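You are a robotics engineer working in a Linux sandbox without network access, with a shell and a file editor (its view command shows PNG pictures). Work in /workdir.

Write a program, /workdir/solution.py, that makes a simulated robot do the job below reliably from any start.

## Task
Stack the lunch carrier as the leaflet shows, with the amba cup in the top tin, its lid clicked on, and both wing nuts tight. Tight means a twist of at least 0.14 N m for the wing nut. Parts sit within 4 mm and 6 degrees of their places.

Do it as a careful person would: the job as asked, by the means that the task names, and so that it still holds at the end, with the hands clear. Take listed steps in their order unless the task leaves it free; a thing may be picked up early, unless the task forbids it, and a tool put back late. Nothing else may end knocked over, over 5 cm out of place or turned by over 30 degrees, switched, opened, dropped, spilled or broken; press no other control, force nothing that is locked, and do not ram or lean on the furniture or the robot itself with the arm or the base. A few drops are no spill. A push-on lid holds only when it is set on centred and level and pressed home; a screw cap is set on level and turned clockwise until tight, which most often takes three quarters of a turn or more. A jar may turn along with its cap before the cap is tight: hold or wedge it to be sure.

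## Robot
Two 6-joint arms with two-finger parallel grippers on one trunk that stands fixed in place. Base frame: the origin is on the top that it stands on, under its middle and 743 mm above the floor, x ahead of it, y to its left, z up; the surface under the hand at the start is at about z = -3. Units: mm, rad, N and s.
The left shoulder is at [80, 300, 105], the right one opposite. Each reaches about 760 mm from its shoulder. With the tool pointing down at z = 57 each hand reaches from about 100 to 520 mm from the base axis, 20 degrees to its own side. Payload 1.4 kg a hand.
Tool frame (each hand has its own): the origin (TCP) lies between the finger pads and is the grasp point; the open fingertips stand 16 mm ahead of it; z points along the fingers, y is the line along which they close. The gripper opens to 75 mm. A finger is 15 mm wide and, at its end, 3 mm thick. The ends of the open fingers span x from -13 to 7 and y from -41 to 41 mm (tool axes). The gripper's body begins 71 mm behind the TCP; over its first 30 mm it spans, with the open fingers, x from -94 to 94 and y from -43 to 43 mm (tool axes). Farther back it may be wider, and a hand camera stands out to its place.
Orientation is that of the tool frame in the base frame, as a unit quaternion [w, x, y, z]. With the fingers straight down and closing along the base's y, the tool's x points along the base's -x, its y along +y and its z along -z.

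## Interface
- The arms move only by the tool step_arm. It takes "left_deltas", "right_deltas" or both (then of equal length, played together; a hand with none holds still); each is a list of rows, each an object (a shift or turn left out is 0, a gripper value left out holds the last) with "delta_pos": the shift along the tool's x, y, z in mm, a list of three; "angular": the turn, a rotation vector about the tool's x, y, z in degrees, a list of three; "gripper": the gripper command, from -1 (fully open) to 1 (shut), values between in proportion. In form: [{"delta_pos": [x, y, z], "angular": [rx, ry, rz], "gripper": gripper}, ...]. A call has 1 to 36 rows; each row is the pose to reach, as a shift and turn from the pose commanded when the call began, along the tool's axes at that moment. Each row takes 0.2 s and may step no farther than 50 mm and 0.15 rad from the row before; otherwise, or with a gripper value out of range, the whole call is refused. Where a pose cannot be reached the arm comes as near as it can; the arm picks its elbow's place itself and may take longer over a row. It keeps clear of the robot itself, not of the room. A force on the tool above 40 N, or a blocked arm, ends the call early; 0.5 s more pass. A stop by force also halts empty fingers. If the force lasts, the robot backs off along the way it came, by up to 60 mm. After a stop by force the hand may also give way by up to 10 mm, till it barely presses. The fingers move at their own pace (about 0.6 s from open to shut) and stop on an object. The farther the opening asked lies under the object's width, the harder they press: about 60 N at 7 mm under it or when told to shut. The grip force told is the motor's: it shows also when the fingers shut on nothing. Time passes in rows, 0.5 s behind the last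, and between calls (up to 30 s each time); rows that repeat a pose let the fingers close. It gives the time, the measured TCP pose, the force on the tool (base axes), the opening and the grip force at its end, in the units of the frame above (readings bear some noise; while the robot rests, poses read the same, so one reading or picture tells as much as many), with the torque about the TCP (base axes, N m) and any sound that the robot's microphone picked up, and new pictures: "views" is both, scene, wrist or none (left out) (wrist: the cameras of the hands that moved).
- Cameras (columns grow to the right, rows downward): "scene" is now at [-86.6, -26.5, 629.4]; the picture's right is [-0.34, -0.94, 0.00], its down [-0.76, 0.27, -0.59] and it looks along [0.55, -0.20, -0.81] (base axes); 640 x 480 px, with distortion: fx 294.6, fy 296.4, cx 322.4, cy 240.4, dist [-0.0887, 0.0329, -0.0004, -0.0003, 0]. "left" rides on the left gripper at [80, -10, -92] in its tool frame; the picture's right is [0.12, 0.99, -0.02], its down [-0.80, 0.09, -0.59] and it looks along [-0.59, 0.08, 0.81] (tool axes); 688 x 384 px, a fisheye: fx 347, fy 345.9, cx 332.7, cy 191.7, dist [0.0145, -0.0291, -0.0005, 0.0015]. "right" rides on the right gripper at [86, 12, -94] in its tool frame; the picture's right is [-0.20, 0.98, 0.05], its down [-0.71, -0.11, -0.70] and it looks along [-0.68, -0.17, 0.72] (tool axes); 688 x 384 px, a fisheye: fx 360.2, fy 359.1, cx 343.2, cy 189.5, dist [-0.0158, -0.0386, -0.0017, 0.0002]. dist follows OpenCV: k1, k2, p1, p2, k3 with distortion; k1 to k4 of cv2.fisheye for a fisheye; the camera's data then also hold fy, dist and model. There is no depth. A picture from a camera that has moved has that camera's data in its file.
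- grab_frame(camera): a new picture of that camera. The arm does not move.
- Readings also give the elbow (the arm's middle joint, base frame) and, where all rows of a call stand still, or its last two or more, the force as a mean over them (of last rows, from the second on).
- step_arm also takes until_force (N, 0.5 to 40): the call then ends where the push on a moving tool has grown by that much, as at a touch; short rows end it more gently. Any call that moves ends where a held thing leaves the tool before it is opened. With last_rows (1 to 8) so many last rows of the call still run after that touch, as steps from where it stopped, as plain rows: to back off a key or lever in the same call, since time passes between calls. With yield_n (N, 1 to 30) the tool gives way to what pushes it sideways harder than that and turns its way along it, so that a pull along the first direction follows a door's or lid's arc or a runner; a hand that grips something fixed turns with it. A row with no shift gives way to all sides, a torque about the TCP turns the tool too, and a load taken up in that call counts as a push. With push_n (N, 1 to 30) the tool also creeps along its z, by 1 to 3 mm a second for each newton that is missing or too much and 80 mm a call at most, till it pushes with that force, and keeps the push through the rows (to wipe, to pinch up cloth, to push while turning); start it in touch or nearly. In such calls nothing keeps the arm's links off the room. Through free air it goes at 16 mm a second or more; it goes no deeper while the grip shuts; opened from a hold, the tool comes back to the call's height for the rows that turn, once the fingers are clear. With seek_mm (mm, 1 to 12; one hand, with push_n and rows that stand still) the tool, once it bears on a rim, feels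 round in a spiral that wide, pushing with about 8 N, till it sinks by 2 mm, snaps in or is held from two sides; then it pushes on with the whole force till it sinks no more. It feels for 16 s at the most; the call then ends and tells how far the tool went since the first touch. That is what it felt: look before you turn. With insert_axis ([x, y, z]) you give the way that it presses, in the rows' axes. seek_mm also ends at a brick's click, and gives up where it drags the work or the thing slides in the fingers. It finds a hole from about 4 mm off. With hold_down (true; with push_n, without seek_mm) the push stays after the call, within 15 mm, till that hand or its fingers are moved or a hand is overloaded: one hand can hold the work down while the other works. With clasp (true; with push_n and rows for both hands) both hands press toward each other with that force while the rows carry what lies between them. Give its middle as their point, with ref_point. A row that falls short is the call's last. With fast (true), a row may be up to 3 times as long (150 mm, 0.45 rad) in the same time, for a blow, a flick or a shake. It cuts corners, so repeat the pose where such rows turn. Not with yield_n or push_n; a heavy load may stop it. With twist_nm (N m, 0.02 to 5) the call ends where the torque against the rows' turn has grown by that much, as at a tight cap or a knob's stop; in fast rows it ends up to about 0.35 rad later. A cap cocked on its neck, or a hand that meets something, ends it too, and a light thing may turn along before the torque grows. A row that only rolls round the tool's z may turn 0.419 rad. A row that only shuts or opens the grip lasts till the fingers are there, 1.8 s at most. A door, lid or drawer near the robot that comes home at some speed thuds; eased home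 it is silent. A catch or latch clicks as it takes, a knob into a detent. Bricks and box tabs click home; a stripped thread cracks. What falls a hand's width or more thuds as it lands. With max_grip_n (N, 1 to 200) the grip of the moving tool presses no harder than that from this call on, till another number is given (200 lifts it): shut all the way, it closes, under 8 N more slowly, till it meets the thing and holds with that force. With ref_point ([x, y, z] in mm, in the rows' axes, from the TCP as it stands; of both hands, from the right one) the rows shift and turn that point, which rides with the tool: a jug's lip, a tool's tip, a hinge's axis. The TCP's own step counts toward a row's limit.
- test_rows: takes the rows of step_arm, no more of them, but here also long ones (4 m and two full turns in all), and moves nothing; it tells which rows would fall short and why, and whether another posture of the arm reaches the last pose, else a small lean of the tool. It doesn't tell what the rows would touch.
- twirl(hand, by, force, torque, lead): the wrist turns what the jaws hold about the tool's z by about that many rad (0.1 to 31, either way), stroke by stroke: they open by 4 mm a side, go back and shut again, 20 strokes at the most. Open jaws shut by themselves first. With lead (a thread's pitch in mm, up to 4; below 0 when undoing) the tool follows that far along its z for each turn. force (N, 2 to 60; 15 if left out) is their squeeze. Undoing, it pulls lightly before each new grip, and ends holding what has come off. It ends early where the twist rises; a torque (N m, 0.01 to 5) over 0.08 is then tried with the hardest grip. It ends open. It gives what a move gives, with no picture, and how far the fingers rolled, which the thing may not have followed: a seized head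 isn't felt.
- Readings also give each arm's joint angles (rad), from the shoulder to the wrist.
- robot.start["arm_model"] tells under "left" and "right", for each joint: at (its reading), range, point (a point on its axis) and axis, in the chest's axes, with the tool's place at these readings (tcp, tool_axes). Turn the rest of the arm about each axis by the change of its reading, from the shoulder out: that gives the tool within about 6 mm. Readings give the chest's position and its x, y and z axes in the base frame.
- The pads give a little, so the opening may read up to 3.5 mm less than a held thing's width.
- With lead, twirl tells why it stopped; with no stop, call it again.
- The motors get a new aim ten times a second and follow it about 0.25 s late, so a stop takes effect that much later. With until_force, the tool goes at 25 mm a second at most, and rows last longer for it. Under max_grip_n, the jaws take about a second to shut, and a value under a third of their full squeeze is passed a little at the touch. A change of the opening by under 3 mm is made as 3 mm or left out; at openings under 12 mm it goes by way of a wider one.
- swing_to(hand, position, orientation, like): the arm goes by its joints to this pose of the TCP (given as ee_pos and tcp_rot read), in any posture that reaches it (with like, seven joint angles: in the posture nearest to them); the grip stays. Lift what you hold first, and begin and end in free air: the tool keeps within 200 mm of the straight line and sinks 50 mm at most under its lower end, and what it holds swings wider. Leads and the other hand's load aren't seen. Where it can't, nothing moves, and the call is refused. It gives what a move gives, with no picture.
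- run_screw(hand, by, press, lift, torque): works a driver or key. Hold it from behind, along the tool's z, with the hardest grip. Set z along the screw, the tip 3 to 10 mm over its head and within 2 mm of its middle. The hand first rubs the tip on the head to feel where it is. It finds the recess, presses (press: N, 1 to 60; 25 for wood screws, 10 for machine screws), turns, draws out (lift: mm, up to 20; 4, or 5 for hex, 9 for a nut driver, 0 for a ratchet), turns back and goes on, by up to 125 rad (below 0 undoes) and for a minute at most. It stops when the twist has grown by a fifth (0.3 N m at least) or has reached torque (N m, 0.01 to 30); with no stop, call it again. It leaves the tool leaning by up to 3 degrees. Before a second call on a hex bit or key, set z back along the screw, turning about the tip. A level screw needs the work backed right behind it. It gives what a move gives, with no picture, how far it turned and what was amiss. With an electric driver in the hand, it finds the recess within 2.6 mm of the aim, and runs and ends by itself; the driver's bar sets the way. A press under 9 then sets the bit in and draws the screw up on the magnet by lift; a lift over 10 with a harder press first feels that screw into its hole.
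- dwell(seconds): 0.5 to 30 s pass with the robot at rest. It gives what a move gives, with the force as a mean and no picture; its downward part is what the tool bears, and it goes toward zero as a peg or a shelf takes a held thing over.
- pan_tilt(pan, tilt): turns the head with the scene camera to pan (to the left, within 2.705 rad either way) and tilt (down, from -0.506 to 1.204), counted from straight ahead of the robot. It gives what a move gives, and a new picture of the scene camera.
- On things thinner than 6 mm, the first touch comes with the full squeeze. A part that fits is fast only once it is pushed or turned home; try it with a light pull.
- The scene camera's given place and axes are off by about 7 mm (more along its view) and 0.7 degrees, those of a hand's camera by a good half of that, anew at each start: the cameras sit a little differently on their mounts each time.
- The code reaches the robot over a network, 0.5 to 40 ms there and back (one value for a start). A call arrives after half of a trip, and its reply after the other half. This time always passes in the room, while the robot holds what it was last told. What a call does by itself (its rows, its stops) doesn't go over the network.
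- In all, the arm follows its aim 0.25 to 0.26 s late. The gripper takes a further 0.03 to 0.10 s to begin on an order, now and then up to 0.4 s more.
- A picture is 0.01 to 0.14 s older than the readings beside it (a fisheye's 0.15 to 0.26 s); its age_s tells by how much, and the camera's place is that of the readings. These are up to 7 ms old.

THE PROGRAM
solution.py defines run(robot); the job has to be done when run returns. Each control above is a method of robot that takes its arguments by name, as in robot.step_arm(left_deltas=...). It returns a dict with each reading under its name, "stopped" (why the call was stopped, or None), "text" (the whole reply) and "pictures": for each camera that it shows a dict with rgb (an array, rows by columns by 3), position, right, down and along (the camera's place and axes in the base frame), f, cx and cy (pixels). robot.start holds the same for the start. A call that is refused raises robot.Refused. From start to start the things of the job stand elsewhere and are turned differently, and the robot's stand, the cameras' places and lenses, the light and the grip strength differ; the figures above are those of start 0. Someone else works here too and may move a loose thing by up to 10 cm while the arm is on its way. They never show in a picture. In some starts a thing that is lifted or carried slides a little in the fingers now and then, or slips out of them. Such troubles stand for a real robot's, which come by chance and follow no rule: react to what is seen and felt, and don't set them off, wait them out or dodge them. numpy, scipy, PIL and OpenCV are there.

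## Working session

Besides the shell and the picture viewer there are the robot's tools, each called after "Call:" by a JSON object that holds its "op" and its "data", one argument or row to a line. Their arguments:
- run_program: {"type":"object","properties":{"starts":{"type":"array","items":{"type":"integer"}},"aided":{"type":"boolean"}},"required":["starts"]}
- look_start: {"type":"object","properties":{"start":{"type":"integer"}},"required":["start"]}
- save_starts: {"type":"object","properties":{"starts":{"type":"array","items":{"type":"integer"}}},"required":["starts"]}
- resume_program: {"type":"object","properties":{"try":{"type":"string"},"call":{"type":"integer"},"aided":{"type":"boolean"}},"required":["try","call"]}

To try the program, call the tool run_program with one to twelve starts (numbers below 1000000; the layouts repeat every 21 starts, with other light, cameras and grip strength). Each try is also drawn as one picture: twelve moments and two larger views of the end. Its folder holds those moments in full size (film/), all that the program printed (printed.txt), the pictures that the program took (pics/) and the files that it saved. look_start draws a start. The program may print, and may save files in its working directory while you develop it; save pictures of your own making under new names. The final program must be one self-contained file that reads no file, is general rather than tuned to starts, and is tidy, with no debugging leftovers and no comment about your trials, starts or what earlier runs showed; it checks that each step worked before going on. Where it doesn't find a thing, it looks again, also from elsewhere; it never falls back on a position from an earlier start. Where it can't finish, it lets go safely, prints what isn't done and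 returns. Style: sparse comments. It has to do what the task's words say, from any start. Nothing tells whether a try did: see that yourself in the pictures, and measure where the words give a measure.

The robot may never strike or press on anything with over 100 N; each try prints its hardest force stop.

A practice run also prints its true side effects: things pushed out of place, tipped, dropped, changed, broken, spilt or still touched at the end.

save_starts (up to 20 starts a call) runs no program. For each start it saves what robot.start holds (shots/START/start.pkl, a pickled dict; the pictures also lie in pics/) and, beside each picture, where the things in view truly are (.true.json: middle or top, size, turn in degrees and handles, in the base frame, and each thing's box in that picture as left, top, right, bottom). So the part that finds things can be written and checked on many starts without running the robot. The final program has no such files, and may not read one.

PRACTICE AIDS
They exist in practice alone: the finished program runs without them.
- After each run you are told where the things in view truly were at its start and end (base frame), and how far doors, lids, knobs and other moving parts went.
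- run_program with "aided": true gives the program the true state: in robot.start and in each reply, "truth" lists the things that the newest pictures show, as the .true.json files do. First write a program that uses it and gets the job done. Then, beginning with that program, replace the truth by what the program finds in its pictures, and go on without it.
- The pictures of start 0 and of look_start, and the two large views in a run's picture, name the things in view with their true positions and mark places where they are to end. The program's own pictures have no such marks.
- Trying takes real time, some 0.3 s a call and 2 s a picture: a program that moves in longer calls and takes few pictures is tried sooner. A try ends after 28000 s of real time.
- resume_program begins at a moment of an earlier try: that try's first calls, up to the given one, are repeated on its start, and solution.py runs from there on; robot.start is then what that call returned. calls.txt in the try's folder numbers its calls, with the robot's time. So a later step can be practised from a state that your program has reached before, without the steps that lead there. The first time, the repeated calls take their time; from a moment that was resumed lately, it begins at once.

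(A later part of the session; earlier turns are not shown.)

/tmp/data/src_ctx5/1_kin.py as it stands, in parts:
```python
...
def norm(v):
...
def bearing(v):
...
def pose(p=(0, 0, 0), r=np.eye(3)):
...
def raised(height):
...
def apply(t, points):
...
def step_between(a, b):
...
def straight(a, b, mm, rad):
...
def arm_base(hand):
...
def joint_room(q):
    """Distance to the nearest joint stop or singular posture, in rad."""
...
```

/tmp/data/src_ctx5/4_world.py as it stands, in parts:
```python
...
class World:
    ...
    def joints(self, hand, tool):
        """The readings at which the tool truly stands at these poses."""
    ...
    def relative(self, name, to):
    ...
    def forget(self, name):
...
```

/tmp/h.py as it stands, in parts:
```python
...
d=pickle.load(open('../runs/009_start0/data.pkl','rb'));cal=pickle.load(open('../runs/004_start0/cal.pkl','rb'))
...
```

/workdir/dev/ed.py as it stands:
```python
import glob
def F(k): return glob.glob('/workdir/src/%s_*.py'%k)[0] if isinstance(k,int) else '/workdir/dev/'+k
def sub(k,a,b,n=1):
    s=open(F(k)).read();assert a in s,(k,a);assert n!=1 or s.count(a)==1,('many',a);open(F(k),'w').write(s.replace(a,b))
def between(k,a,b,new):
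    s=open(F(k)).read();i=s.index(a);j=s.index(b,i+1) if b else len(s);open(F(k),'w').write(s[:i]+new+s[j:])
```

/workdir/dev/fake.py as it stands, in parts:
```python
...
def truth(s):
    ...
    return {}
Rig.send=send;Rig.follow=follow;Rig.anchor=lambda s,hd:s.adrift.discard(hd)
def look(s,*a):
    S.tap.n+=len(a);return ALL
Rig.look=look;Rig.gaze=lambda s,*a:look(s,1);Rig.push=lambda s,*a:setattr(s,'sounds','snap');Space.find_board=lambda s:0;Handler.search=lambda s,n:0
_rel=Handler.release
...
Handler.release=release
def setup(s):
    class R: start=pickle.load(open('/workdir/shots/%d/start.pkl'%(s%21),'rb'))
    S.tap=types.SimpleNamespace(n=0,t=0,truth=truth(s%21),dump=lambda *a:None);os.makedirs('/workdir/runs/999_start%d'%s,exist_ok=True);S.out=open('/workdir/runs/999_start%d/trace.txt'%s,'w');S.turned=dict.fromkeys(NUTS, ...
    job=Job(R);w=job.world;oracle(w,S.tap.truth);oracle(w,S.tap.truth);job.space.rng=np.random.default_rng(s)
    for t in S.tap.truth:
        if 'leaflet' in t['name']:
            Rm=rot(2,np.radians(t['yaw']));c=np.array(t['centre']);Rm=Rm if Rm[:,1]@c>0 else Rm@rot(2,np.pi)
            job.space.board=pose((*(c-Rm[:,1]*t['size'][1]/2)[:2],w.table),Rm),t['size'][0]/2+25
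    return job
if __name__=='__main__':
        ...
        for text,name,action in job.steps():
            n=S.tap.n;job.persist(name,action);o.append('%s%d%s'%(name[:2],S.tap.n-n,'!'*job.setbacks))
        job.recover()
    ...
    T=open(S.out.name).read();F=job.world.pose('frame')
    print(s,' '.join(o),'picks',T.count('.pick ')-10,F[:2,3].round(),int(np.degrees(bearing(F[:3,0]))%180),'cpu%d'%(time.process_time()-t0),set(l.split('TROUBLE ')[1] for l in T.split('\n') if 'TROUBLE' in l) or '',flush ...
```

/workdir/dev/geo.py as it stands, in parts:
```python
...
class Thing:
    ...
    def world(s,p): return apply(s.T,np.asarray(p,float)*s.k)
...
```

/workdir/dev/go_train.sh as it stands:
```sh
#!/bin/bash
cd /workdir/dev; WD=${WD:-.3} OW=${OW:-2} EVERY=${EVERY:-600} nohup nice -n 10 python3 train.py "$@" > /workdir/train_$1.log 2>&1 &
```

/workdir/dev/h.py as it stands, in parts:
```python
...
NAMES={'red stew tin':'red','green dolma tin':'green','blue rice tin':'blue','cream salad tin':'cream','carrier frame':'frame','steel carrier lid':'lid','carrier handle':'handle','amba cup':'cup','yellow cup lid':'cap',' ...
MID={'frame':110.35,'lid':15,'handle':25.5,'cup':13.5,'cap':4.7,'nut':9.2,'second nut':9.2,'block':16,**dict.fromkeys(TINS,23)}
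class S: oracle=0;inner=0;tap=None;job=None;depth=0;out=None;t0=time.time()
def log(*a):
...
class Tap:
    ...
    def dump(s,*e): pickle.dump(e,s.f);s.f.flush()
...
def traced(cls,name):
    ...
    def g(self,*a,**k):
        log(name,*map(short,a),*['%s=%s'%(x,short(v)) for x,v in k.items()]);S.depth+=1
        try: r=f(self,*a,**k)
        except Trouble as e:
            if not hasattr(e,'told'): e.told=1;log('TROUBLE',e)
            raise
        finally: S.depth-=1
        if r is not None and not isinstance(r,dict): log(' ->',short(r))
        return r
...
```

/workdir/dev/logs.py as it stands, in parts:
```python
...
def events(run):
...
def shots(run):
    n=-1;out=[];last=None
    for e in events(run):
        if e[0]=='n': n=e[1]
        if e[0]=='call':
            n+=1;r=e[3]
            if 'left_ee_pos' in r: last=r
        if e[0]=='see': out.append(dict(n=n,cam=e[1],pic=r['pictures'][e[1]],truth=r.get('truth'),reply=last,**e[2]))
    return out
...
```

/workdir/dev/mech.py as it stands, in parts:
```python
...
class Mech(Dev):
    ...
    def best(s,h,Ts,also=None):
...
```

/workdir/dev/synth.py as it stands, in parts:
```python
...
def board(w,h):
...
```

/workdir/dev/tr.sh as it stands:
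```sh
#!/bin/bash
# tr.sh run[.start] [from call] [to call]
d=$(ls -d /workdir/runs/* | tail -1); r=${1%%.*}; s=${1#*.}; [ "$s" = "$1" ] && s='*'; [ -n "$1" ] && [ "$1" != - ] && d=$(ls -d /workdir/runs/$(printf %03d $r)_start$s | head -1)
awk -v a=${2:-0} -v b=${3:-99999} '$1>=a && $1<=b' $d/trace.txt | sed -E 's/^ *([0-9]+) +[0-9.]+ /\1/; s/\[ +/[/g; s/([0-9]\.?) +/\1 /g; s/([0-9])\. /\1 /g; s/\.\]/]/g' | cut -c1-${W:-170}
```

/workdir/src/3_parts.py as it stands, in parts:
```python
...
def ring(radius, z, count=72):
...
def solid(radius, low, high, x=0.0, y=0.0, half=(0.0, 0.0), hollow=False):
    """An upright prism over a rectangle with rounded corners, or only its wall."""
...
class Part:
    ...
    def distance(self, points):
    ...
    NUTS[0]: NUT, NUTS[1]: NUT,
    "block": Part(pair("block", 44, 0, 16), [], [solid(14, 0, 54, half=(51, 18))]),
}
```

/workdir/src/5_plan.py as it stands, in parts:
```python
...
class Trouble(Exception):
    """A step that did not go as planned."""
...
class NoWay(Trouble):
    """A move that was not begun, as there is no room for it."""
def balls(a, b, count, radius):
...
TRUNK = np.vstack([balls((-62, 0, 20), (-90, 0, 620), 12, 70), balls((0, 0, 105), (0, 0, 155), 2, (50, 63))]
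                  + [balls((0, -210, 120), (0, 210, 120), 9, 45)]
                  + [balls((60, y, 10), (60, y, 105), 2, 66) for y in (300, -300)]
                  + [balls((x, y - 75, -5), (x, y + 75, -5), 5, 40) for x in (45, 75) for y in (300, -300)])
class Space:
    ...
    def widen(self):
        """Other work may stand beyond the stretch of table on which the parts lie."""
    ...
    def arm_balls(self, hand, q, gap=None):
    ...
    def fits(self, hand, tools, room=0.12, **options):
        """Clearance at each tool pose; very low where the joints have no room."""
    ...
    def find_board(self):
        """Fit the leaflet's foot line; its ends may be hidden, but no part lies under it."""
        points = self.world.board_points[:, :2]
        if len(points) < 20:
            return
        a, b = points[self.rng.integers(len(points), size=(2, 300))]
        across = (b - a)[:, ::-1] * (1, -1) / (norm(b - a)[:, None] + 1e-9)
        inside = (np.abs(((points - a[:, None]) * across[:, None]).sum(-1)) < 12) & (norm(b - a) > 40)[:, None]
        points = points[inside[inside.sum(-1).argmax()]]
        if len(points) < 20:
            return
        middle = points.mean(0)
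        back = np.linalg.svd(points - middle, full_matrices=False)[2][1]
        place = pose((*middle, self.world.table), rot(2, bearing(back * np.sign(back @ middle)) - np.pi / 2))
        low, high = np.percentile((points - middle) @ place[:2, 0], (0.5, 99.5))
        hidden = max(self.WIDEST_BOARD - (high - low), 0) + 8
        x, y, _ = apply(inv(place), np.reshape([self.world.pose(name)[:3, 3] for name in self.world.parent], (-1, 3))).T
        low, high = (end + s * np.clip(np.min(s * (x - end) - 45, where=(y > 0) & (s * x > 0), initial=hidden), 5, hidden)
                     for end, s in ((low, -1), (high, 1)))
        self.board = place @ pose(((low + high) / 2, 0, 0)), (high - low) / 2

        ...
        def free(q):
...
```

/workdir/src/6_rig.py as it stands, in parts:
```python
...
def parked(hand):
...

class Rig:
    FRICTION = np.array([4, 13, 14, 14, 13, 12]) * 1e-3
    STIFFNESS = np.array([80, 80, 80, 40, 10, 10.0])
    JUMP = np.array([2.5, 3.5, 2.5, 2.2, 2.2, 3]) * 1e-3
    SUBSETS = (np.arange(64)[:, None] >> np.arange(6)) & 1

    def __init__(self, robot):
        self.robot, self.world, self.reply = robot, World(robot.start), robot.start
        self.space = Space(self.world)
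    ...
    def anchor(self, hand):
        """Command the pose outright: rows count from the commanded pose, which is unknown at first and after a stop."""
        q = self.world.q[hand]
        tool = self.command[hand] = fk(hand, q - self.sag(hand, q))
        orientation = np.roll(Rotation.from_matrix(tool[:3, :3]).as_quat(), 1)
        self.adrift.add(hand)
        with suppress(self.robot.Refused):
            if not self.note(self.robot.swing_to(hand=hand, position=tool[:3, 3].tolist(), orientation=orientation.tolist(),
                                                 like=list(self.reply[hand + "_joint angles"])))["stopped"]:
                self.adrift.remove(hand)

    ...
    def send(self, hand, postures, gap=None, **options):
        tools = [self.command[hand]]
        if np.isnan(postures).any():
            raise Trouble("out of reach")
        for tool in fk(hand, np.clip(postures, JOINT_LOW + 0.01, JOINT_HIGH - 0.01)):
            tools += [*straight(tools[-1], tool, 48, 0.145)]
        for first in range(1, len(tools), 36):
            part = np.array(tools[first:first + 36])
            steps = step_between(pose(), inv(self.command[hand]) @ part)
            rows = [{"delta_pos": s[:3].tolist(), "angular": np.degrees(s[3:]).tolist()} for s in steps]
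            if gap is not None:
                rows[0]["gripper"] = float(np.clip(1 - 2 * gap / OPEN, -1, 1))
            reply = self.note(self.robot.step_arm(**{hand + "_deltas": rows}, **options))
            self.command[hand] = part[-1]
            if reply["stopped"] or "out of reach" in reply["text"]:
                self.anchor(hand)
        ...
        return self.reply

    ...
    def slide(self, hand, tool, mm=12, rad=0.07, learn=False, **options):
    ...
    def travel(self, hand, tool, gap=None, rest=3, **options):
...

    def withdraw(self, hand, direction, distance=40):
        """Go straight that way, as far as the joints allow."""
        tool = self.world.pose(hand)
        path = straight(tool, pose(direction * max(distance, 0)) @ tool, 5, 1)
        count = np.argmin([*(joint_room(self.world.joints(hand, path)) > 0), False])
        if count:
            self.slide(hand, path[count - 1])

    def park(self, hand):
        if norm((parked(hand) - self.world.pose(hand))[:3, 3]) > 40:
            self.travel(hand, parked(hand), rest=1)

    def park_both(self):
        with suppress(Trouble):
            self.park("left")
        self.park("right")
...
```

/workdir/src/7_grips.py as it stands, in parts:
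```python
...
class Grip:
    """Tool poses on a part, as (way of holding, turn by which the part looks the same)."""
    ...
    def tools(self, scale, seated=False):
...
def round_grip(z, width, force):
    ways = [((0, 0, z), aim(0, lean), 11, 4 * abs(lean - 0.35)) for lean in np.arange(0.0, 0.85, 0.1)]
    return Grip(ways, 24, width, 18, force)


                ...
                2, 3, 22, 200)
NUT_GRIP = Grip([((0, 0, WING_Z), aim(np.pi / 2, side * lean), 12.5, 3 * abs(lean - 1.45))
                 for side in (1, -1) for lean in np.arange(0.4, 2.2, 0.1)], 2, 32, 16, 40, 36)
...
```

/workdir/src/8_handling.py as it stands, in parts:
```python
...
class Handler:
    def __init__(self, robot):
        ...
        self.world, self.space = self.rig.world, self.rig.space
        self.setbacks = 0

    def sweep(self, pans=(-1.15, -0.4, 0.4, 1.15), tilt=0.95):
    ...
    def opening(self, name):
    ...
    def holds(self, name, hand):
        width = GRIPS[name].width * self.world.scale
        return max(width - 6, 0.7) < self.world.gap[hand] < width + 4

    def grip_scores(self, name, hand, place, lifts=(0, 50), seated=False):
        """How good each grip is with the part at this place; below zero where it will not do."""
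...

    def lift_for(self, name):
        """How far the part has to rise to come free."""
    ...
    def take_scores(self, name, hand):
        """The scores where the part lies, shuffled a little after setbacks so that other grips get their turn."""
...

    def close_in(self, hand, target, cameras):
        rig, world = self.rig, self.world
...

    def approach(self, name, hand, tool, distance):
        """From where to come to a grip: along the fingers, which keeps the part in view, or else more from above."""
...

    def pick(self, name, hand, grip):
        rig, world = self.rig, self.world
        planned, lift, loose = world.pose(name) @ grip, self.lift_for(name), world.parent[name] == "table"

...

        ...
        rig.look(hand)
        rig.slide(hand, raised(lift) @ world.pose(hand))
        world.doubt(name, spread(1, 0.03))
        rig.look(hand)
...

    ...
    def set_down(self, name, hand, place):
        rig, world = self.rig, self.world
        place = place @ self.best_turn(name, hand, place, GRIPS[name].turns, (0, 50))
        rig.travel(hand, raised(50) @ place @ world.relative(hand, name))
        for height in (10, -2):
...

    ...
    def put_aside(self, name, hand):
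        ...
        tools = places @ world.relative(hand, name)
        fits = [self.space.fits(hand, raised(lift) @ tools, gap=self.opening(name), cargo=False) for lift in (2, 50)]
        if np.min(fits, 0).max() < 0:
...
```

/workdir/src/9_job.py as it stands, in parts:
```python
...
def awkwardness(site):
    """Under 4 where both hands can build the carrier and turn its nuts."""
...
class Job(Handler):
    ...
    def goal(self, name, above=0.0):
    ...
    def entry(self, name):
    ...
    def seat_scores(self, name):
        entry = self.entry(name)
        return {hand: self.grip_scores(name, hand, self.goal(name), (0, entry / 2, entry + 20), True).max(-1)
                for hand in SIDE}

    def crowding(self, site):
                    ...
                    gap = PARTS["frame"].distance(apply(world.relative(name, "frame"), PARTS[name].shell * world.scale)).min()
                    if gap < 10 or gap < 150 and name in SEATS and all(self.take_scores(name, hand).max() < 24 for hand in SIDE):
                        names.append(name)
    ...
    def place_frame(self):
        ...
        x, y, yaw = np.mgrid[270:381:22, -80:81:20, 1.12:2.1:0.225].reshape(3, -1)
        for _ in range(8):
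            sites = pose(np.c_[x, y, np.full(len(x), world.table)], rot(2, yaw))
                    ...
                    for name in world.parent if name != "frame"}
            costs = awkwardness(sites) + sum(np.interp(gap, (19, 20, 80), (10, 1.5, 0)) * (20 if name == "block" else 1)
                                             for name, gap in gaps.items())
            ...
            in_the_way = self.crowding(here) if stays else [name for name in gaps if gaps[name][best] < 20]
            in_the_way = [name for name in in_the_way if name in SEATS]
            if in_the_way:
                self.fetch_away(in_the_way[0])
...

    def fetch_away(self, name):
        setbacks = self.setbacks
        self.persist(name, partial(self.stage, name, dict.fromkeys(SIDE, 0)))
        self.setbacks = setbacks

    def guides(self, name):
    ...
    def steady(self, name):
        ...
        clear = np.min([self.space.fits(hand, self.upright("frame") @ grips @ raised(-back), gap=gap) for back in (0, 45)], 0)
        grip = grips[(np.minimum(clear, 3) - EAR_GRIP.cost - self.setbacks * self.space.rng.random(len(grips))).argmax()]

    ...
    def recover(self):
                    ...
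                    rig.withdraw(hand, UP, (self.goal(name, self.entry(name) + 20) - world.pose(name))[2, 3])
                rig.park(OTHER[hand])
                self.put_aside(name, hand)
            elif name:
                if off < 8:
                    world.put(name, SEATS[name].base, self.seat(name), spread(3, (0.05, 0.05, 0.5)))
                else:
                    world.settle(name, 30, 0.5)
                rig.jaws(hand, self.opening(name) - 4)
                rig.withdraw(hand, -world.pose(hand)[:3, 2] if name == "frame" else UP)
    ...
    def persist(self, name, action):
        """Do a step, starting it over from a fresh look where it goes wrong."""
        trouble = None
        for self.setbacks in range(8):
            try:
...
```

```bash
cd /workdir/dev; sleep 60; tail -2 /tmp/f1.log; python3 - <<'EOF'
from fake import *
for s,n in((2,'nut'),(3,'cap'),(5,'second nut'),(7,'lid'),(17,'cap'),(18,'nut')):
    job=setup(s);w=job.world;p=w.pose(n)[:3,3]
    near=sorted((norm(w.pose(m)[:2,3]-p[:2]).round(),m) for m in w.parent if m!=n)[:2]
    print(s,n,p,near,'block',[(t['centre'],t['size'],t['yaw'],t['tilt']) for t in S.tap.truth if t['name']=='peg block'],[int(job.take_scores(n,h_).max()) for h_ in SIDE],'rel',w.relative(n,'block')[:2,3])
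EOF
grep -B3 TROUBLE ../runs/999_start5/trace.txt | head -4;  grep -B3 TROUBLE ../runs/999_start15/trace.txt | head -4
```

```text
9 fr25 re58 gr56 bl50 cr44 cu35 ca47 li35 ha41 nu35 nu135 se56 se137 picks 2 [336.  60.] 89 cpu34 
10 FAIL there is no way to move the second nut picks -8 [314.   0.] 89 cpu34 {'there is no way to move the second nut'}
2 nut [ 39.7 -69.1  -2. ] [(np.float64(194.0), 'cap'), (np.float64(195.0), 'lid')] block [([281.0, -349.0, 2.0], [102.0, 41.0, 20.0], -127.0, 0)] [-1000, -1000] rel [ -78.3 -361.2]
3 cap [ 655.  -697.    -8.8] [(np.float64(54.0), 'nut'), (np.float64(193.0), 'block')] block [([504.0, -576.0, 12.0], [107.0, 43.0, 21.0], -53.0, 90)] [-1000, -1000] rel [187.5  47.8]
5 second nut [ 537.4 -194.5    0. ] [(np.float64(92.0), 'block'), (np.float64(98.0), 'cup')] block [([478.0, -265.0, 15.0], [106.0, 43.0, 21.0], -113.0, 90)] [-1000, -1000] rel [-88.2  27.1]
7 lid [ 67.  143.   -2.8] [(np.float64(201.0), 'nut'), (np.float64(219.0), 'cup')] block [([398.0, -93.0, 19.0], [108.0, 43.0, 22.0], -55.0, 90)] [-1000, -1000] rel [-383.2 -135.8]
17 cap [ 674.  -505.    -2.5] [(np.float64(204.0), 'block'), (np.float64(266.0), 'second nut')] block [([472.0, -475.0, 8.0], [105.0, 42.0, 21.0], -37.0, 0)] [-1000, -1000] rel [179.4  97.6]
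18 nut [ 552.8 -585.6    6. ] [(np.float64(97.0), 'second nut'), (np.float64(144.0), 'block')] block [([425.0, -653.0, 22.0], [112.0, 45.0, 22.0], -106.0, 90)] [-1000, -1000] rel [-100.   104.2]
 592    0.0 ....best_turn second nut right T[336.  66. 204.]/-90 A(36, 4, 4) (0,3.06,26.1)
 592    0.0 .... -> T[0. 0. 0.]/170
 592    0.0 ....travel right T[326.  69. 250.]/-10
 592    0.0 .....TROUBLE no free way for the right arm
```

```bash
cd /workdir/dev; cat > why.py <<'EOF'
from fake import *
def culprit(job,hand,tool,gap,skip=()):
    w,sp=job.world,job.space;q=w.joints(hand,tool);P,R,_=sp.arm_balls(hand,q,gap);o={}
    for n in w.parent:
        if n not in skip: o[n]=PARTS[n].distance(apply(inv(w.pose(n)),P)/w.scale)*w.scale-R
    o['room']=sp.distance(P,tuple(w.parent))-R;d=norm(P[:,None]-TRUNK[:,:3])-TRUNK[:,3]-R[:,None];d[:3]=99;o['trunk%d'%d.min(0).argmin()]=d.min(1)
    k=min(o,key=lambda k:o[k].min());i=o[k].argmin();part='limb' if i<13 else 'finger' if i<71 else 'palm' if i<92 else 'cam'
    return round(o[k].min()),k,part,round(float(joint_room(q)),2)
def why(job,n,place=None,seated=False):
    w=job.world;place=w.pose(n) if place is None else place
    for hand in SIDE:
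        T=(place@GRIPS[n].tools(w.scale,seated)).reshape(-1,4,4);r=np.min([joint_room(w.joints(hand,raised(l)@T)) for l in(0,50)],0)
        L=sorted([(min(culprit(job,hand,raised(l)@t,job.opening(n))+(l,) for l in(0,25,50)),round(np.arccos(-t[2,2]),1)) for t in T[r>.03]])[::-1]
        print(n,hand,'room %.2f'%r.max(),len(L),' '.join('%d %s/%s r%.2f up%d lean%.1f;'%(*a,b) for a,b in L[:3]))
EOF
python3 - <<'EOF'
from why import *
for s,n in((2,'nut'),(3,'cap'),(5,'second nut'),(7,'lid'),(17,'cap'),(18,'nut'),(10,'second nut')):
    job=setup(s);print(s,job.world.pose(n)[:2,3]);why(job,n)
EOF
```

```text
2 [ 39.7 -69.1]
nut left room 0.48 25 -14 trunk16/cam r0.20 up0 lean0.7; -25 trunk16/cam r0.27 up0 lean0.6; -33 trunk16/finger r0.06 up25 lean0.6;
nut right room 0.51 32 -3 lid/palm r0.69 up0 lean0.8; -8 trunk13/cam r0.60 up25 lean0.7; -13 lid/palm r0.63 up0 lean0.9;
3 [ 655. -697.]
cap left room -1.00 0 
cap right room -1.00 0 
5 [ 537.4 -194.5]
second nut left room -1.00 0 
second nut right room 0.45 4 -11 room/finger r0.52 up0 lean0.5; -11 room/finger r0.43 up0 lean0.4; -13 room/finger r0.32 up0 lean0.3;
7 [ 67. 143.]
lid left room 0.42 115 -3 trunk21/finger r0.16 up0 lean0.8; -4 trunk21/finger r0.04 up0 lean0.7; -11 trunk21/finger r0.17 up0 lean0.8;
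lid right room 0.78 113 -1 trunk20/finger r0.50 up0 lean0.8; -2 trunk20/finger r0.25 up0 lean0.7; -9 trunk20/finger r0.63 up0 lean0.8;
17 [ 674. -505.]
cap left room -1.00 0 
cap right room 0.12 3 -2 room/cam r0.21 up0 lean0.8; -15 room/cam r0.17 up0 lean0.8; -20 block/cam r0.15 up25 lean0.8;
18 [ 552.8 -585.6]
nut left room -1.00 0 
nut right room 0.42 6 -49 room/limb r0.10 up50 lean0.7; -55 room/limb r0.21 up50 lean0.8; -61 room/limb r0.29 up50 lean0.9;
10 [ 425.6 -126.8]
second nut left room 0.62 8 -8 blue/cam r0.30 up0 lean0.6; -8 block/finger r0.19 up0 lean0.5; -20 blue/cam r0.38 up0 lean0.7;
second nut right room 0.53 18 0 blue/finger r0.45 up0 lean0.0; -2 block/finger r0.49 up0 lean0.1; -4 blue/finger r0.38 up0 lean0.1;
```

View /workdir/shots/3/pics/000_scene.png

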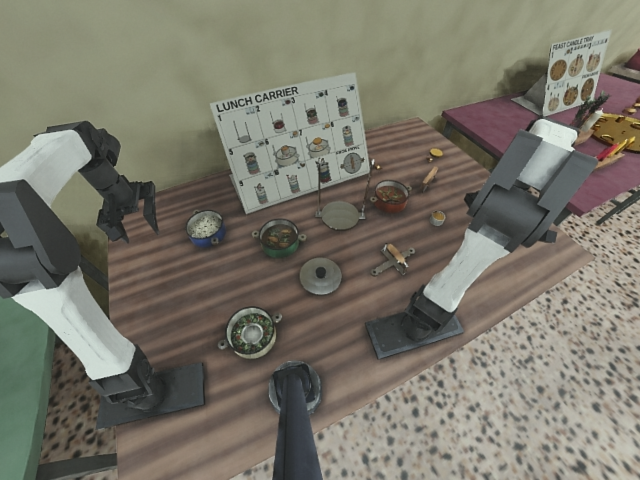

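```bash
cd /workdir/dev; python3 - <<'EOF'
from fake import *
for s in range(21):
    T=truth(s);o=[]
    for t in T:
        n=NAMES[t['name']];d=min(norm(np.array(t['centre'][:2])-arm_base(h_)[:2]) for h_ in SIDE)
        if n not in('board','block') and (d>520 or d<200 or t['centre'][0]<110): o.append('%s%s r%d'%(n,np.array(t['centre'][:2],int),d))
    print(s,*o,end=' | ')
print([(t['centre'],t['size'],t['yaw']) for s in(3,5,17,18) for t in truth(s) if 'leaf' in t['name']])
EOF
```

```text
0 cream[173 193] r155 handle[ 221 -268] r164 | 1 frame[ 230 -228] r184 blue[  49 -480] r180 lid[166 159] r176 | 2 red[666 464] r627 nut[ 48 -71] r229 nut[ 196 -190] r174 | 3 handle[ 244 -325] r185 cap[ 655 -697] r715 nut[ 622 -646] r659 nut[ 625 -437] r581 | 4 red[672 532] r654 cup[  87 -165] r137 lid[401 709] r532 | 5 red[209 331] r152 | 6 blue[421 759] r583 cup[ 101 -155] r150 | 7 frame[240 311] r180 green[  2 449] r159 blue[-19 650] r358 lid[ 67 143] r157 | 8 cup[ 95 139] r164 lid[240 290] r180 cap[ 584 -271] r524 nut[ 594 -274] r534 | 9 green[ 139 -121] r195 lid[ 204 -374] r161 | 10 red[203 373] r160 lid[ 30 512] r214 | 11 green[122 139] r172 cup[ 203 -335] r147 | 12 cup[ 215 -211] r178 lid[192 389] r159 handle[577 555] r576 | 13 green[587 304] r527 lid[103 137] r168 cap[ 149 -127] r194 | 14 green[238 342] r182 cream[633 530] r617 | 15 cup[ 240 -244] r188 nut[ 483 -608] r523 | 16 green[ 53 602] r302 cream[154 450] r177 | 17 handle[ 238 -362] r188 cap[ 674 -505] r647 | 18 blue[131 121] r192 nut[ 544 -589] r563 nut[ 505 -666] r576 | 19 green[209 230] r164 blue[617 641] r653 cup[ 578 -166] r535 | 20 red[ 174 -153] r186 cup[ 176 -343] r123 handle[223 397] r189 | [([626.0, 66.0, 126.0], [418.0, 192.0, 264.0], -87.0), ([663.0, -197.0, 121.0], [390.0, 179.0, 246.0], -90.0)]
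```

```bash
cd /workdir/dev; python3 - <<'EOF'
from ed import *
sub(5,'''                  + [balls((0, -210, 120), (0, 210, 120), 9, 45)]
''','')
between(6,'    def withdraw(','    def park(','''    def withdraw(self, hand, direction, distance=40):
        """Go straight that way, as far as there is room."""
        tool = self.world.pose(hand)
        path = straight(tool, pose(direction * max(distance, 0)) @ tool, 5, 1)
        clear = self.space.fits(hand, path, -0.01, cargo=False)
        count = np.argmin([*(clear > np.clip(clear[0], -50, 4) - 6), False])
        if count:
            self.slide(hand, path[count - 1])

    def reaches(self, hand, tool):
        """Ask the robot, which knows its own body best."""
        rows = as_rows(self.command[hand], fk(hand, self.world.joints(hand, tool[None])))
        return "no clear posture" not in self.robot.test_rows(**{hand + "_deltas": rows})["text"]

''')
sub(6,'''            steps = step_between(pose(), inv(self.command[hand]) @ part)
            rows = [{"delta_pos": s[:3].tolist(), "angular": np.degrees(s[3:]).tolist()} for s in steps]
''','''            rows = as_rows(self.command[hand], part)
''')
sub(6,'''class Rig:''','''def as_rows(start, tools):
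    steps = step_between(pose(), inv(start) @ tools)
    return [{"delta_pos": step[:3].tolist(), "angular": np.degrees(step[3:]).tolist()} for step in steps]


class Rig:''')
between(7,'NUT_GRIP','GRIPS = ','''BY_THE_WINGS = [((0, 0, WING_Z), aim(np.pi / 2, side * lean), 12.5, 3 * abs(lean - 1.45))
                for side in (1, -1) for lean in np.arange(0.4, 2.35, 0.1)]
BY_THE_ENDS = [((0, 0, 10), rot(0, -np.pi / 2) @ aim(side + slant, lean), 12.5, 4 + 4 * abs(slant) + lean)
               for side in (0, np.pi) for slant in np.linspace(-0.8, 0.8, 5) for lean in np.linspace(0, 0.76, 7)]
NUT_GRIP = Grip(BY_THE_WINGS + BY_THE_ENDS, 2, 32, 16, 40, 36)
''')
sub(7,'np.arange(0.0, 0.85, 0.1)','np.linspace(0, 0.84, 12)')
sub(8,'''        self.setbacks = 0
''','''        self.failed = []
''')
sub(8,'return max(width - 6, 0.7) <','return (10 if name in NUTS else max(width - 6, 0.7)) <')
between(8,'    def grip_scores','    def close_in','''    def grip_scores(self, name, hand, place, rise=12, seated=False):
        """How good each grip is with the part at this place and up to so much higher; below zero where it will not do."""
        tools = place @ GRIPS[name].tools(self.world.scale, seated)
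        away = ik(OTHER[hand], parked(OTHER[hand]))
        lifts = np.linspace(0, rise, int(rise / 50) + 2)
        room = np.min([joint_room(self.world.joints(hand, raised(lift) @ tools)) for lift in lifts], 0)
        score = np.where(room > 0.07, BEST_GRIP + 25 * np.minimum(room - 0.25, 0) - GRIPS[name].cost[:, None], -1e3)
        for lift in (*lifts, rise + 35):
            ok = score > 0
            clear = self.space.fits(hand, raised(lift) @ tools[ok], 0.03, gap=self.opening(name), moved={name: place}, other=away)
            score[ok] += np.clip(clear - 8, -12, 0) / (3 if lift else 1.5) - 1e3 * (clear < 0) * (lift <= rise)
        return score

    def rise(self, name):
        """How far the part has to rise to come free."""
        return 12 + (self.world.parent[name] != "table" and (SEATS[name].entry - SEATS[name].z) * self.world.scale + 8)

    def misgivings(self, tools):
        """How many grips like these have failed."""
        return sum((norm(tools[..., :3, 3] - bad[:3, 3]) < 25) & ((tools * bad)[..., :3, :3].sum((-1, -2)) > 2.85)
                   for bad in self.failed)

    def take_scores(self, name, hand):
        place = self.world.pose(name)
        tools = place @ GRIPS[name].tools(self.world.scale)
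        return self.grip_scores(name, hand, place, self.rise(name)) - 3 * self.misgivings(tools)

    def at_hand(self, name, least=0):
        return any(self.take_scores(name, hand).max() > least for hand in SIDE)

''')
sub(8,'''planned, lift, loose = world.pose(name) @ grip, self.lift_for(name), world.parent[name] == "table"''','''planned, rise, loose = world.pose(name) @ grip, self.rise(name), world.parent[name] == "table"''')
sub(8,'''        rig.park(OTHER[hand])
        way = self.approach(name, hand, planned, min(lift, 50))
        rig.travel(hand, pose(min(lift, 50) * way) @ planned, self.opening(name))
''','''        rig.park(OTHER[hand])
        self.failed.append(planned)
        if not rig.reaches(hand, planned):
            self.failed += [planned] * 3
            raise NoWay("the arm would meet the robot")
        way = self.approach(name, hand, planned)
        rig.travel(hand, pose(45 * way) @ planned, self.opening(name))
''')
sub(8,'''        rig.slide(hand, raised(lift) @ world.pose(hand))
''','''        self.failed.pop()
        rig.withdraw(hand, UP, max(rise, 40))
''')
between(8,'    def approach','    def pick','''    def approach(self, name, hand, tool):
        """From where to come to a grip: along the fingers, which keeps the part in view, or else more from above."""
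        ways = np.linspace(-tool[:3, 2], UP, 4)
        ways = np.vstack([ways, ways[1] + ring(0.5, 0, 9)[1:]])
        path = pose(np.multiply.outer((15, 30, 45), ways)) @ tool
        clear = np.minimum(self.space.fits(hand, path, 0.03, gap=self.opening(name)).min(0), 8)
        return ways[(clear - 3 * norm(ways - ways[0])).argmax()]

''')
sub(8,'''GRIPS[name].turns, (0, 50))
        rig.travel(hand, raised(50) @''','''GRIPS[name].turns, (0, 25))
        rig.travel(hand, raised(25) @''')
sub(8,'for lift in (2, 50)]','for lift in (2, 25)]')
sub(9,'''        entry = self.entry(name)
        return {hand: self.grip_scores(name, hand, self.goal(name), (0, entry / 2, entry + 20), True).max(-1)
                for hand in SIDE}''','''        return {hand: self.grip_scores(name, hand, self.goal(name), self.entry(name) + 20, True).max(-1) for hand in SIDE}''')
sub(9,'and all(self.take_scores(name, hand).max() < 24 for hand in SIDE)','and not self.at_hand(name, 18)')
sub(9,'(20 if name == "block" else 1)','(1 if name in loose else 20)')
sub(9,'''            costs = awkwardness(sites)''','''            loose = [name for name in SEATS if name in gaps and self.at_hand(name, 18)]
            costs = awkwardness(sites)''')
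sub(9,'if name in SEATS]\n            if in_the_way','if name in loose]\n            if in_the_way')
sub(9,'''    def fetch_away(self, name):
        setbacks = self.setbacks
        self.persist(name, partial(self.stage, name, dict.fromkeys(SIDE, 0)))
        self.setbacks = setbacks
''','''    def fetch_away(self, name):
        self.persist(name, partial(self.stage, name, dict.fromkeys(SIDE, 0)))
''')
sub(9,'self.setbacks * self.space.rng.random(len(grips))','self.space.rng.random(len(grips))')
sub(9,'for self.setbacks in range(8)','for _ in range(8)')
sub('h.py',"QUIET={","QUIET={'rise','misgivings','at_hand',")
sub('h.py',"e.told=1;","e.told=1;S.trouble+=1;")
sub('h.py',"class S: ","class S: trouble=0;")
sub('fake.py',"n=S.tap.n;job.persist","n=S.tap.n;S.trouble=0;job.persist")
sub('fake.py',"job.setbacks","S.trouble")
sub('fake.py',"Rig.send=send;","Rig.reaches=lambda *a:True;Rig.send=send;")
sub('fake.py',"print(s,' '.join(o),","print(s,' '.join(x for x in o if '!' in x or 'FAIL' in x),S.tap.n,")
sub('fake.py',"def setup(s):","""_route=Space.route
def route(s,*a,**k):
    try: return _route(s,*a,**k)
    except NoWay:
        d=s.world.detect;s.world.detect=None;pickle.dump((s,a,k),open('/tmp/data/noway_%s_%d.pkl'%(S.out.name.split('start')[1].split('/')[0],S.tap.n),'wb'));s.world.detect=d;raise
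Space.route=route
def setup(s):""")
open('fakes.sh','w').write('''#!/bin/bash
cd /workdir/dev; echo "${@:-$(seq 0 20)}" | tr ' ' '\\n' | timeout 570 xargs -P2 -n1 python3 fake.py 2>&1 | sort -n | cut -c1-200
''')
EOF
chmod +x fakes.sh; python3 build.py; ./fakes.sh 2 5 7 10 15 17 18 6; tail -3 ../train_c.log
```

```text
399045
2  727 picks 1 [358.  40.] 89 cpu25 
5 FAIL there is no way to move the second nut 627 picks 1 [314.  -0.] 89 cpu66 {'there is no way to move the second nut'}
6  751 picks 2 [292.  20.] 89 cpu34 
7  810 picks 3 [270.  40.] 89 cpu52 
10  762 picks 2 [314.  -0.] 89 cpu43 
15  756 picks 1 [336. -20.] 89 cpu45 
17  760 picks 2 [336. -40.] 89 cpu49 
18 FAIL there is no way to move the second nut 627 picks 0 [292.  60.] 89 cpu53 {'there is no way to move the second nut'}
0.14 step 2606 heat 0.703 curve 0.430 pt 2.15 cv 0.96
0.29 step 2982 heat 0.679 curve 0.381 pt 2.13 cv 0.94
```

```bash
cd /workdir/dev; python3 - <<'EOF'
from why import *
for s,n in((5,'second nut'),(18,'second nut')):
    job=setup(s);w=job.world;print(s,w.pose(n)[:2,3],np.degrees(bearing(w.pose(n)[:3,0])),apply(inv(job.space.board[0]),w.pose(n)[:3,3]),job.space.board[1],w.relative(n,'block')[:2,3])
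    for m in list(w.parent):
        if m not in(n,'block'): w.forget(m)
    why(job,n)
EOF
python3 - <<'EOF'
import cv2,numpy as np
a=[cv2.imread('/workdir/shots/%d/pics/000_scene.png'%s) for s in(5,18)]
cv2.imwrite('/workdir/m1.png',np.hstack([cv2.resize(x[40:300,160:560],None,fx=1.6,fy=1.6) for x in a]))
EOF
```

```text
5 [ 537.4 -194.5] 106.0000001905661 [255.5  -6.1   6.3] 234.0 [-88.2  27.1]
second nut left room -1.00 0 
second nut right room 0.62 26 -8 room/finger r0.32 up0 lean0.4; -10 room/finger r0.60 up0 lean0.6; -10 block/finger r0.27 up0 lean0.5;Traceback (most recent call last):
  File "<stdin>", line 3, in <module>
TypeError: 'NoneType' object is not subscriptable
```

View /workdir/m1.png

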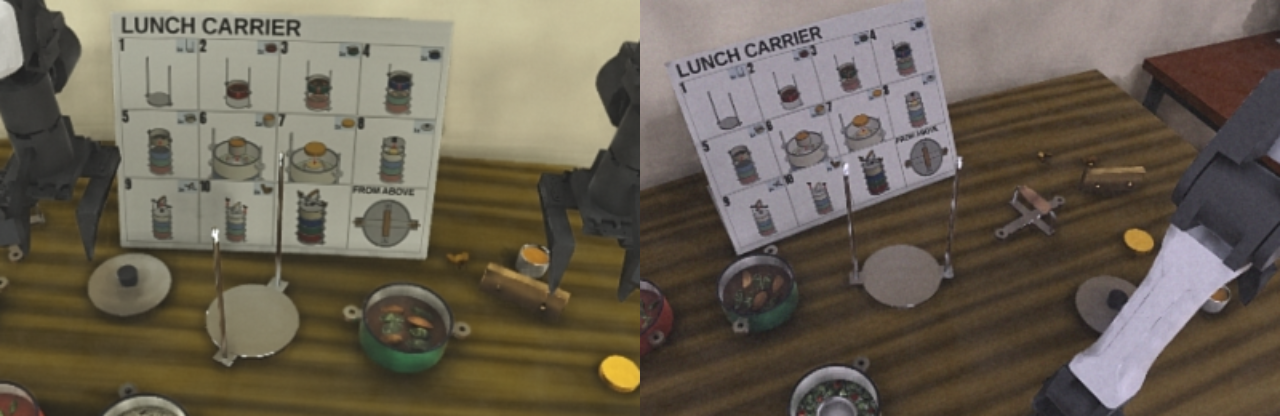

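```bash
cd /workdir/dev; python3 - <<'EOF'
from logs import *
n=-1;last=None;ln=0
for e in events('27.15'):
    if e[0]=='call':
        n+=1
        for t in (e[3].get('truth') or []) if e[3].get('pictures') else []:
            if t['name']=='peg block':
                if last is None or norm(np.subtract(t['centre'],last))>1.5: last=t['centre'];print(ln,n,t['centre'],t['yaw'],t['tilt'],t['size'])
                ln=n
EOF
```

```text
0 0 [566.0, -525.0, 14.0] -91.0 90 [109.0, 44.0, 22.0]
1202 1204 [595.0, -526.0, 3.0] -91.0 0 [109.0, 44.0, 22.0]
```

```bash
cd /workdir/dev; ./tr.sh 27.15 1192 1206 | cut -c1-100 | tr '\n' ';'; python3 view.py 27.15 2 m 1197 1202
```

```text
1192....see scene frame:2.2 red:0.7 green:0.5 blue:0.9 cream:0.8 lid:0.6 handl:1.9 nut:1.7 | frame[0;1192...gaze 1.15 0.95;1193....see scene frame:2.2 red:0.8 green:0.4 blue:0.7 cream:0.3 lid:0.4 handl:0.7 nut:0.7 | frame[0;1193.face [489.9 -614 -2.2];1193..gaze -0.836 0.6;1194...see scene frame:1.1 red:0.3 green:0.6 blue:0.9 cream:0.7 lid:1.1 handl:0.6 nut:1.4 secon:1.6 ;1194.stack second nut;1194..take second nut {};1194...pick second nut right T[-0 11 21]/-90;1194....travel right T[458 -586 54]/139 47.5;1196....see right secon:1.2 | frame[0.3 0.1 -0.6 0.3] second nut[0 0 0 0];1196....slide right T[467 -594 29]/138;1198....see right secon:0.9 | frame[0.3 0.1 -0.6 0.3] second nut[-0 -0 0.1 0 ];1198....slide right T[470 -597 18]/138;1200....see right secon:0.8 | frame[0.3 0.1 -0.6 0.3] second nut[-0 0 0.1 0 ];1200....close_in right fn (right);1200.....slide right T[474 -601 9]/138 5 learn=True;1202.....see right secon:1.2 | frame[0.3 0.1 -0.6 0.3] second nut[117.5 43.2 0.2 -89.1];1202.....nudge right [116.6 41.9 -13.4 0.1 0.1 1.6] [480.1 -611.3 12.5] [1 1 1 0 0 0];1204.....see right  | frame[0.3 0.1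 -0.6 0.3] second nut[-0 0 0 0];1204.....nudge right [-126.2 -33.9 -27.8 0.3 0.3 -1.4] [604.7 -570.2 26.2] [1 1 1 0 0 0];1206.....see right secon:0.8 | frame[0.3 0.1 -0.6 0.3] second nut[0 -0 -0 0];1206.....nudge right [-1.1 -15.8 -23.2 -0.1 0 -0.2] [479.6 -588.3 21.2] [1 1 1 0 0 0];
```

View /workdir/m1.png

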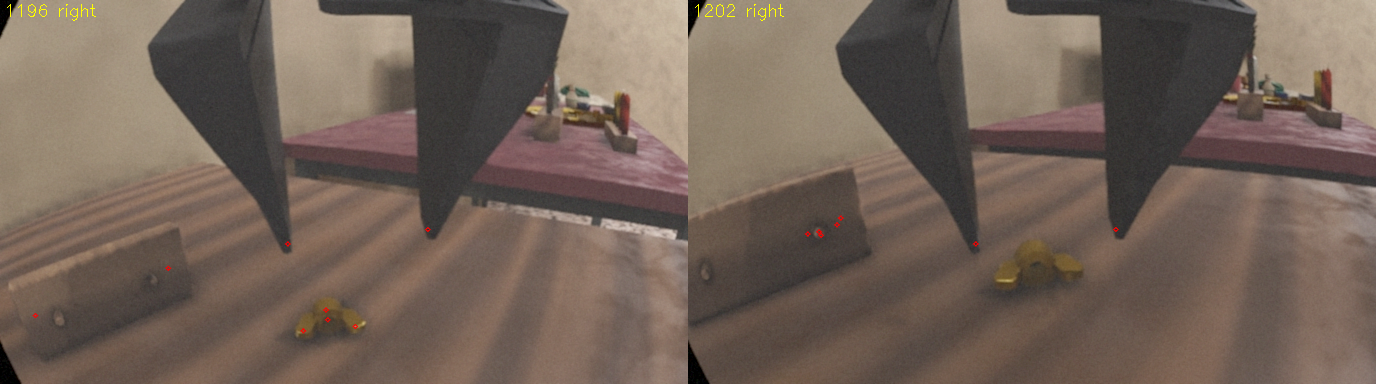

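```bash
cd /workdir/dev; python3 - <<'EOF'
from ed import *
sub(3,'[solid(14, 0, 54, half=(51, 18))]','[solid(4, 0, 22, half=(52, 18)), solid(4, 0, 45, half=(52, 9))]')
sub(5,'where=(y > 0) &','where=(y > -25) &')
sub(5,'s * (x - end) - 45,','s * (x - end) - 42,')
sub(6,'''        q = self.world.q[hand]
        jac, wish =''','''        if norm(step[:3]) > 25:
            raise Trouble("things lie otherwise than expected")
        q = self.world.q[hand]
        jac, wish =''')
between('fake.py',"            job.space.board=pose","    return job","""            B=pose((*(c-Rm[:,1]*t['size'][1]/2)[:2],w.table),Rm);w.board_points=apply(B,np.outer(np.linspace(-.48,.48,50)*t['size'][0],(1,0,0)));FB(job.space)
""")
sub('fake.py',"Rig.look=look;","FB=Space.find_board;Rig.look=look;")
EOF
python3 build.py;python3 - <<'EOF'
from why import *
for s,n in((5,'second nut'),(18,'second nut'),(3,'nut'),(3,'second nut')):
    job=setup(s);w=job.world;job.space.widen()
    for m in list(w.parent):
        if m not in(n,'block'): w.forget(m)
    why(job,n)
EOF
```

```text
399173
second nut left room -1.00 0 
second nut right room 0.62 26 4 room/finger r0.32 up0 lean0.4; 3 room/finger r0.67 up0 lean0.7; 3 room/finger r0.60 up0 lean0.6;
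second nut left room -1.00 0 
second nut right room 0.39 6 3 room/finger r0.36 up0 lean0.7; 3 room/finger r0.33 up0 lean0.6; 3 room/finger r0.26 up0 lean0.6;
nut left room -1.00 0 
nut right room -1.00 0 
second nut left room -1.00 0 
second nut right room 0.40 7 3 room/finger r0.33 up0 lean0.6; 3 room/finger r0.31 up0 lean0.6; 3 room/finger r0.18 up0 lean0.6;
```

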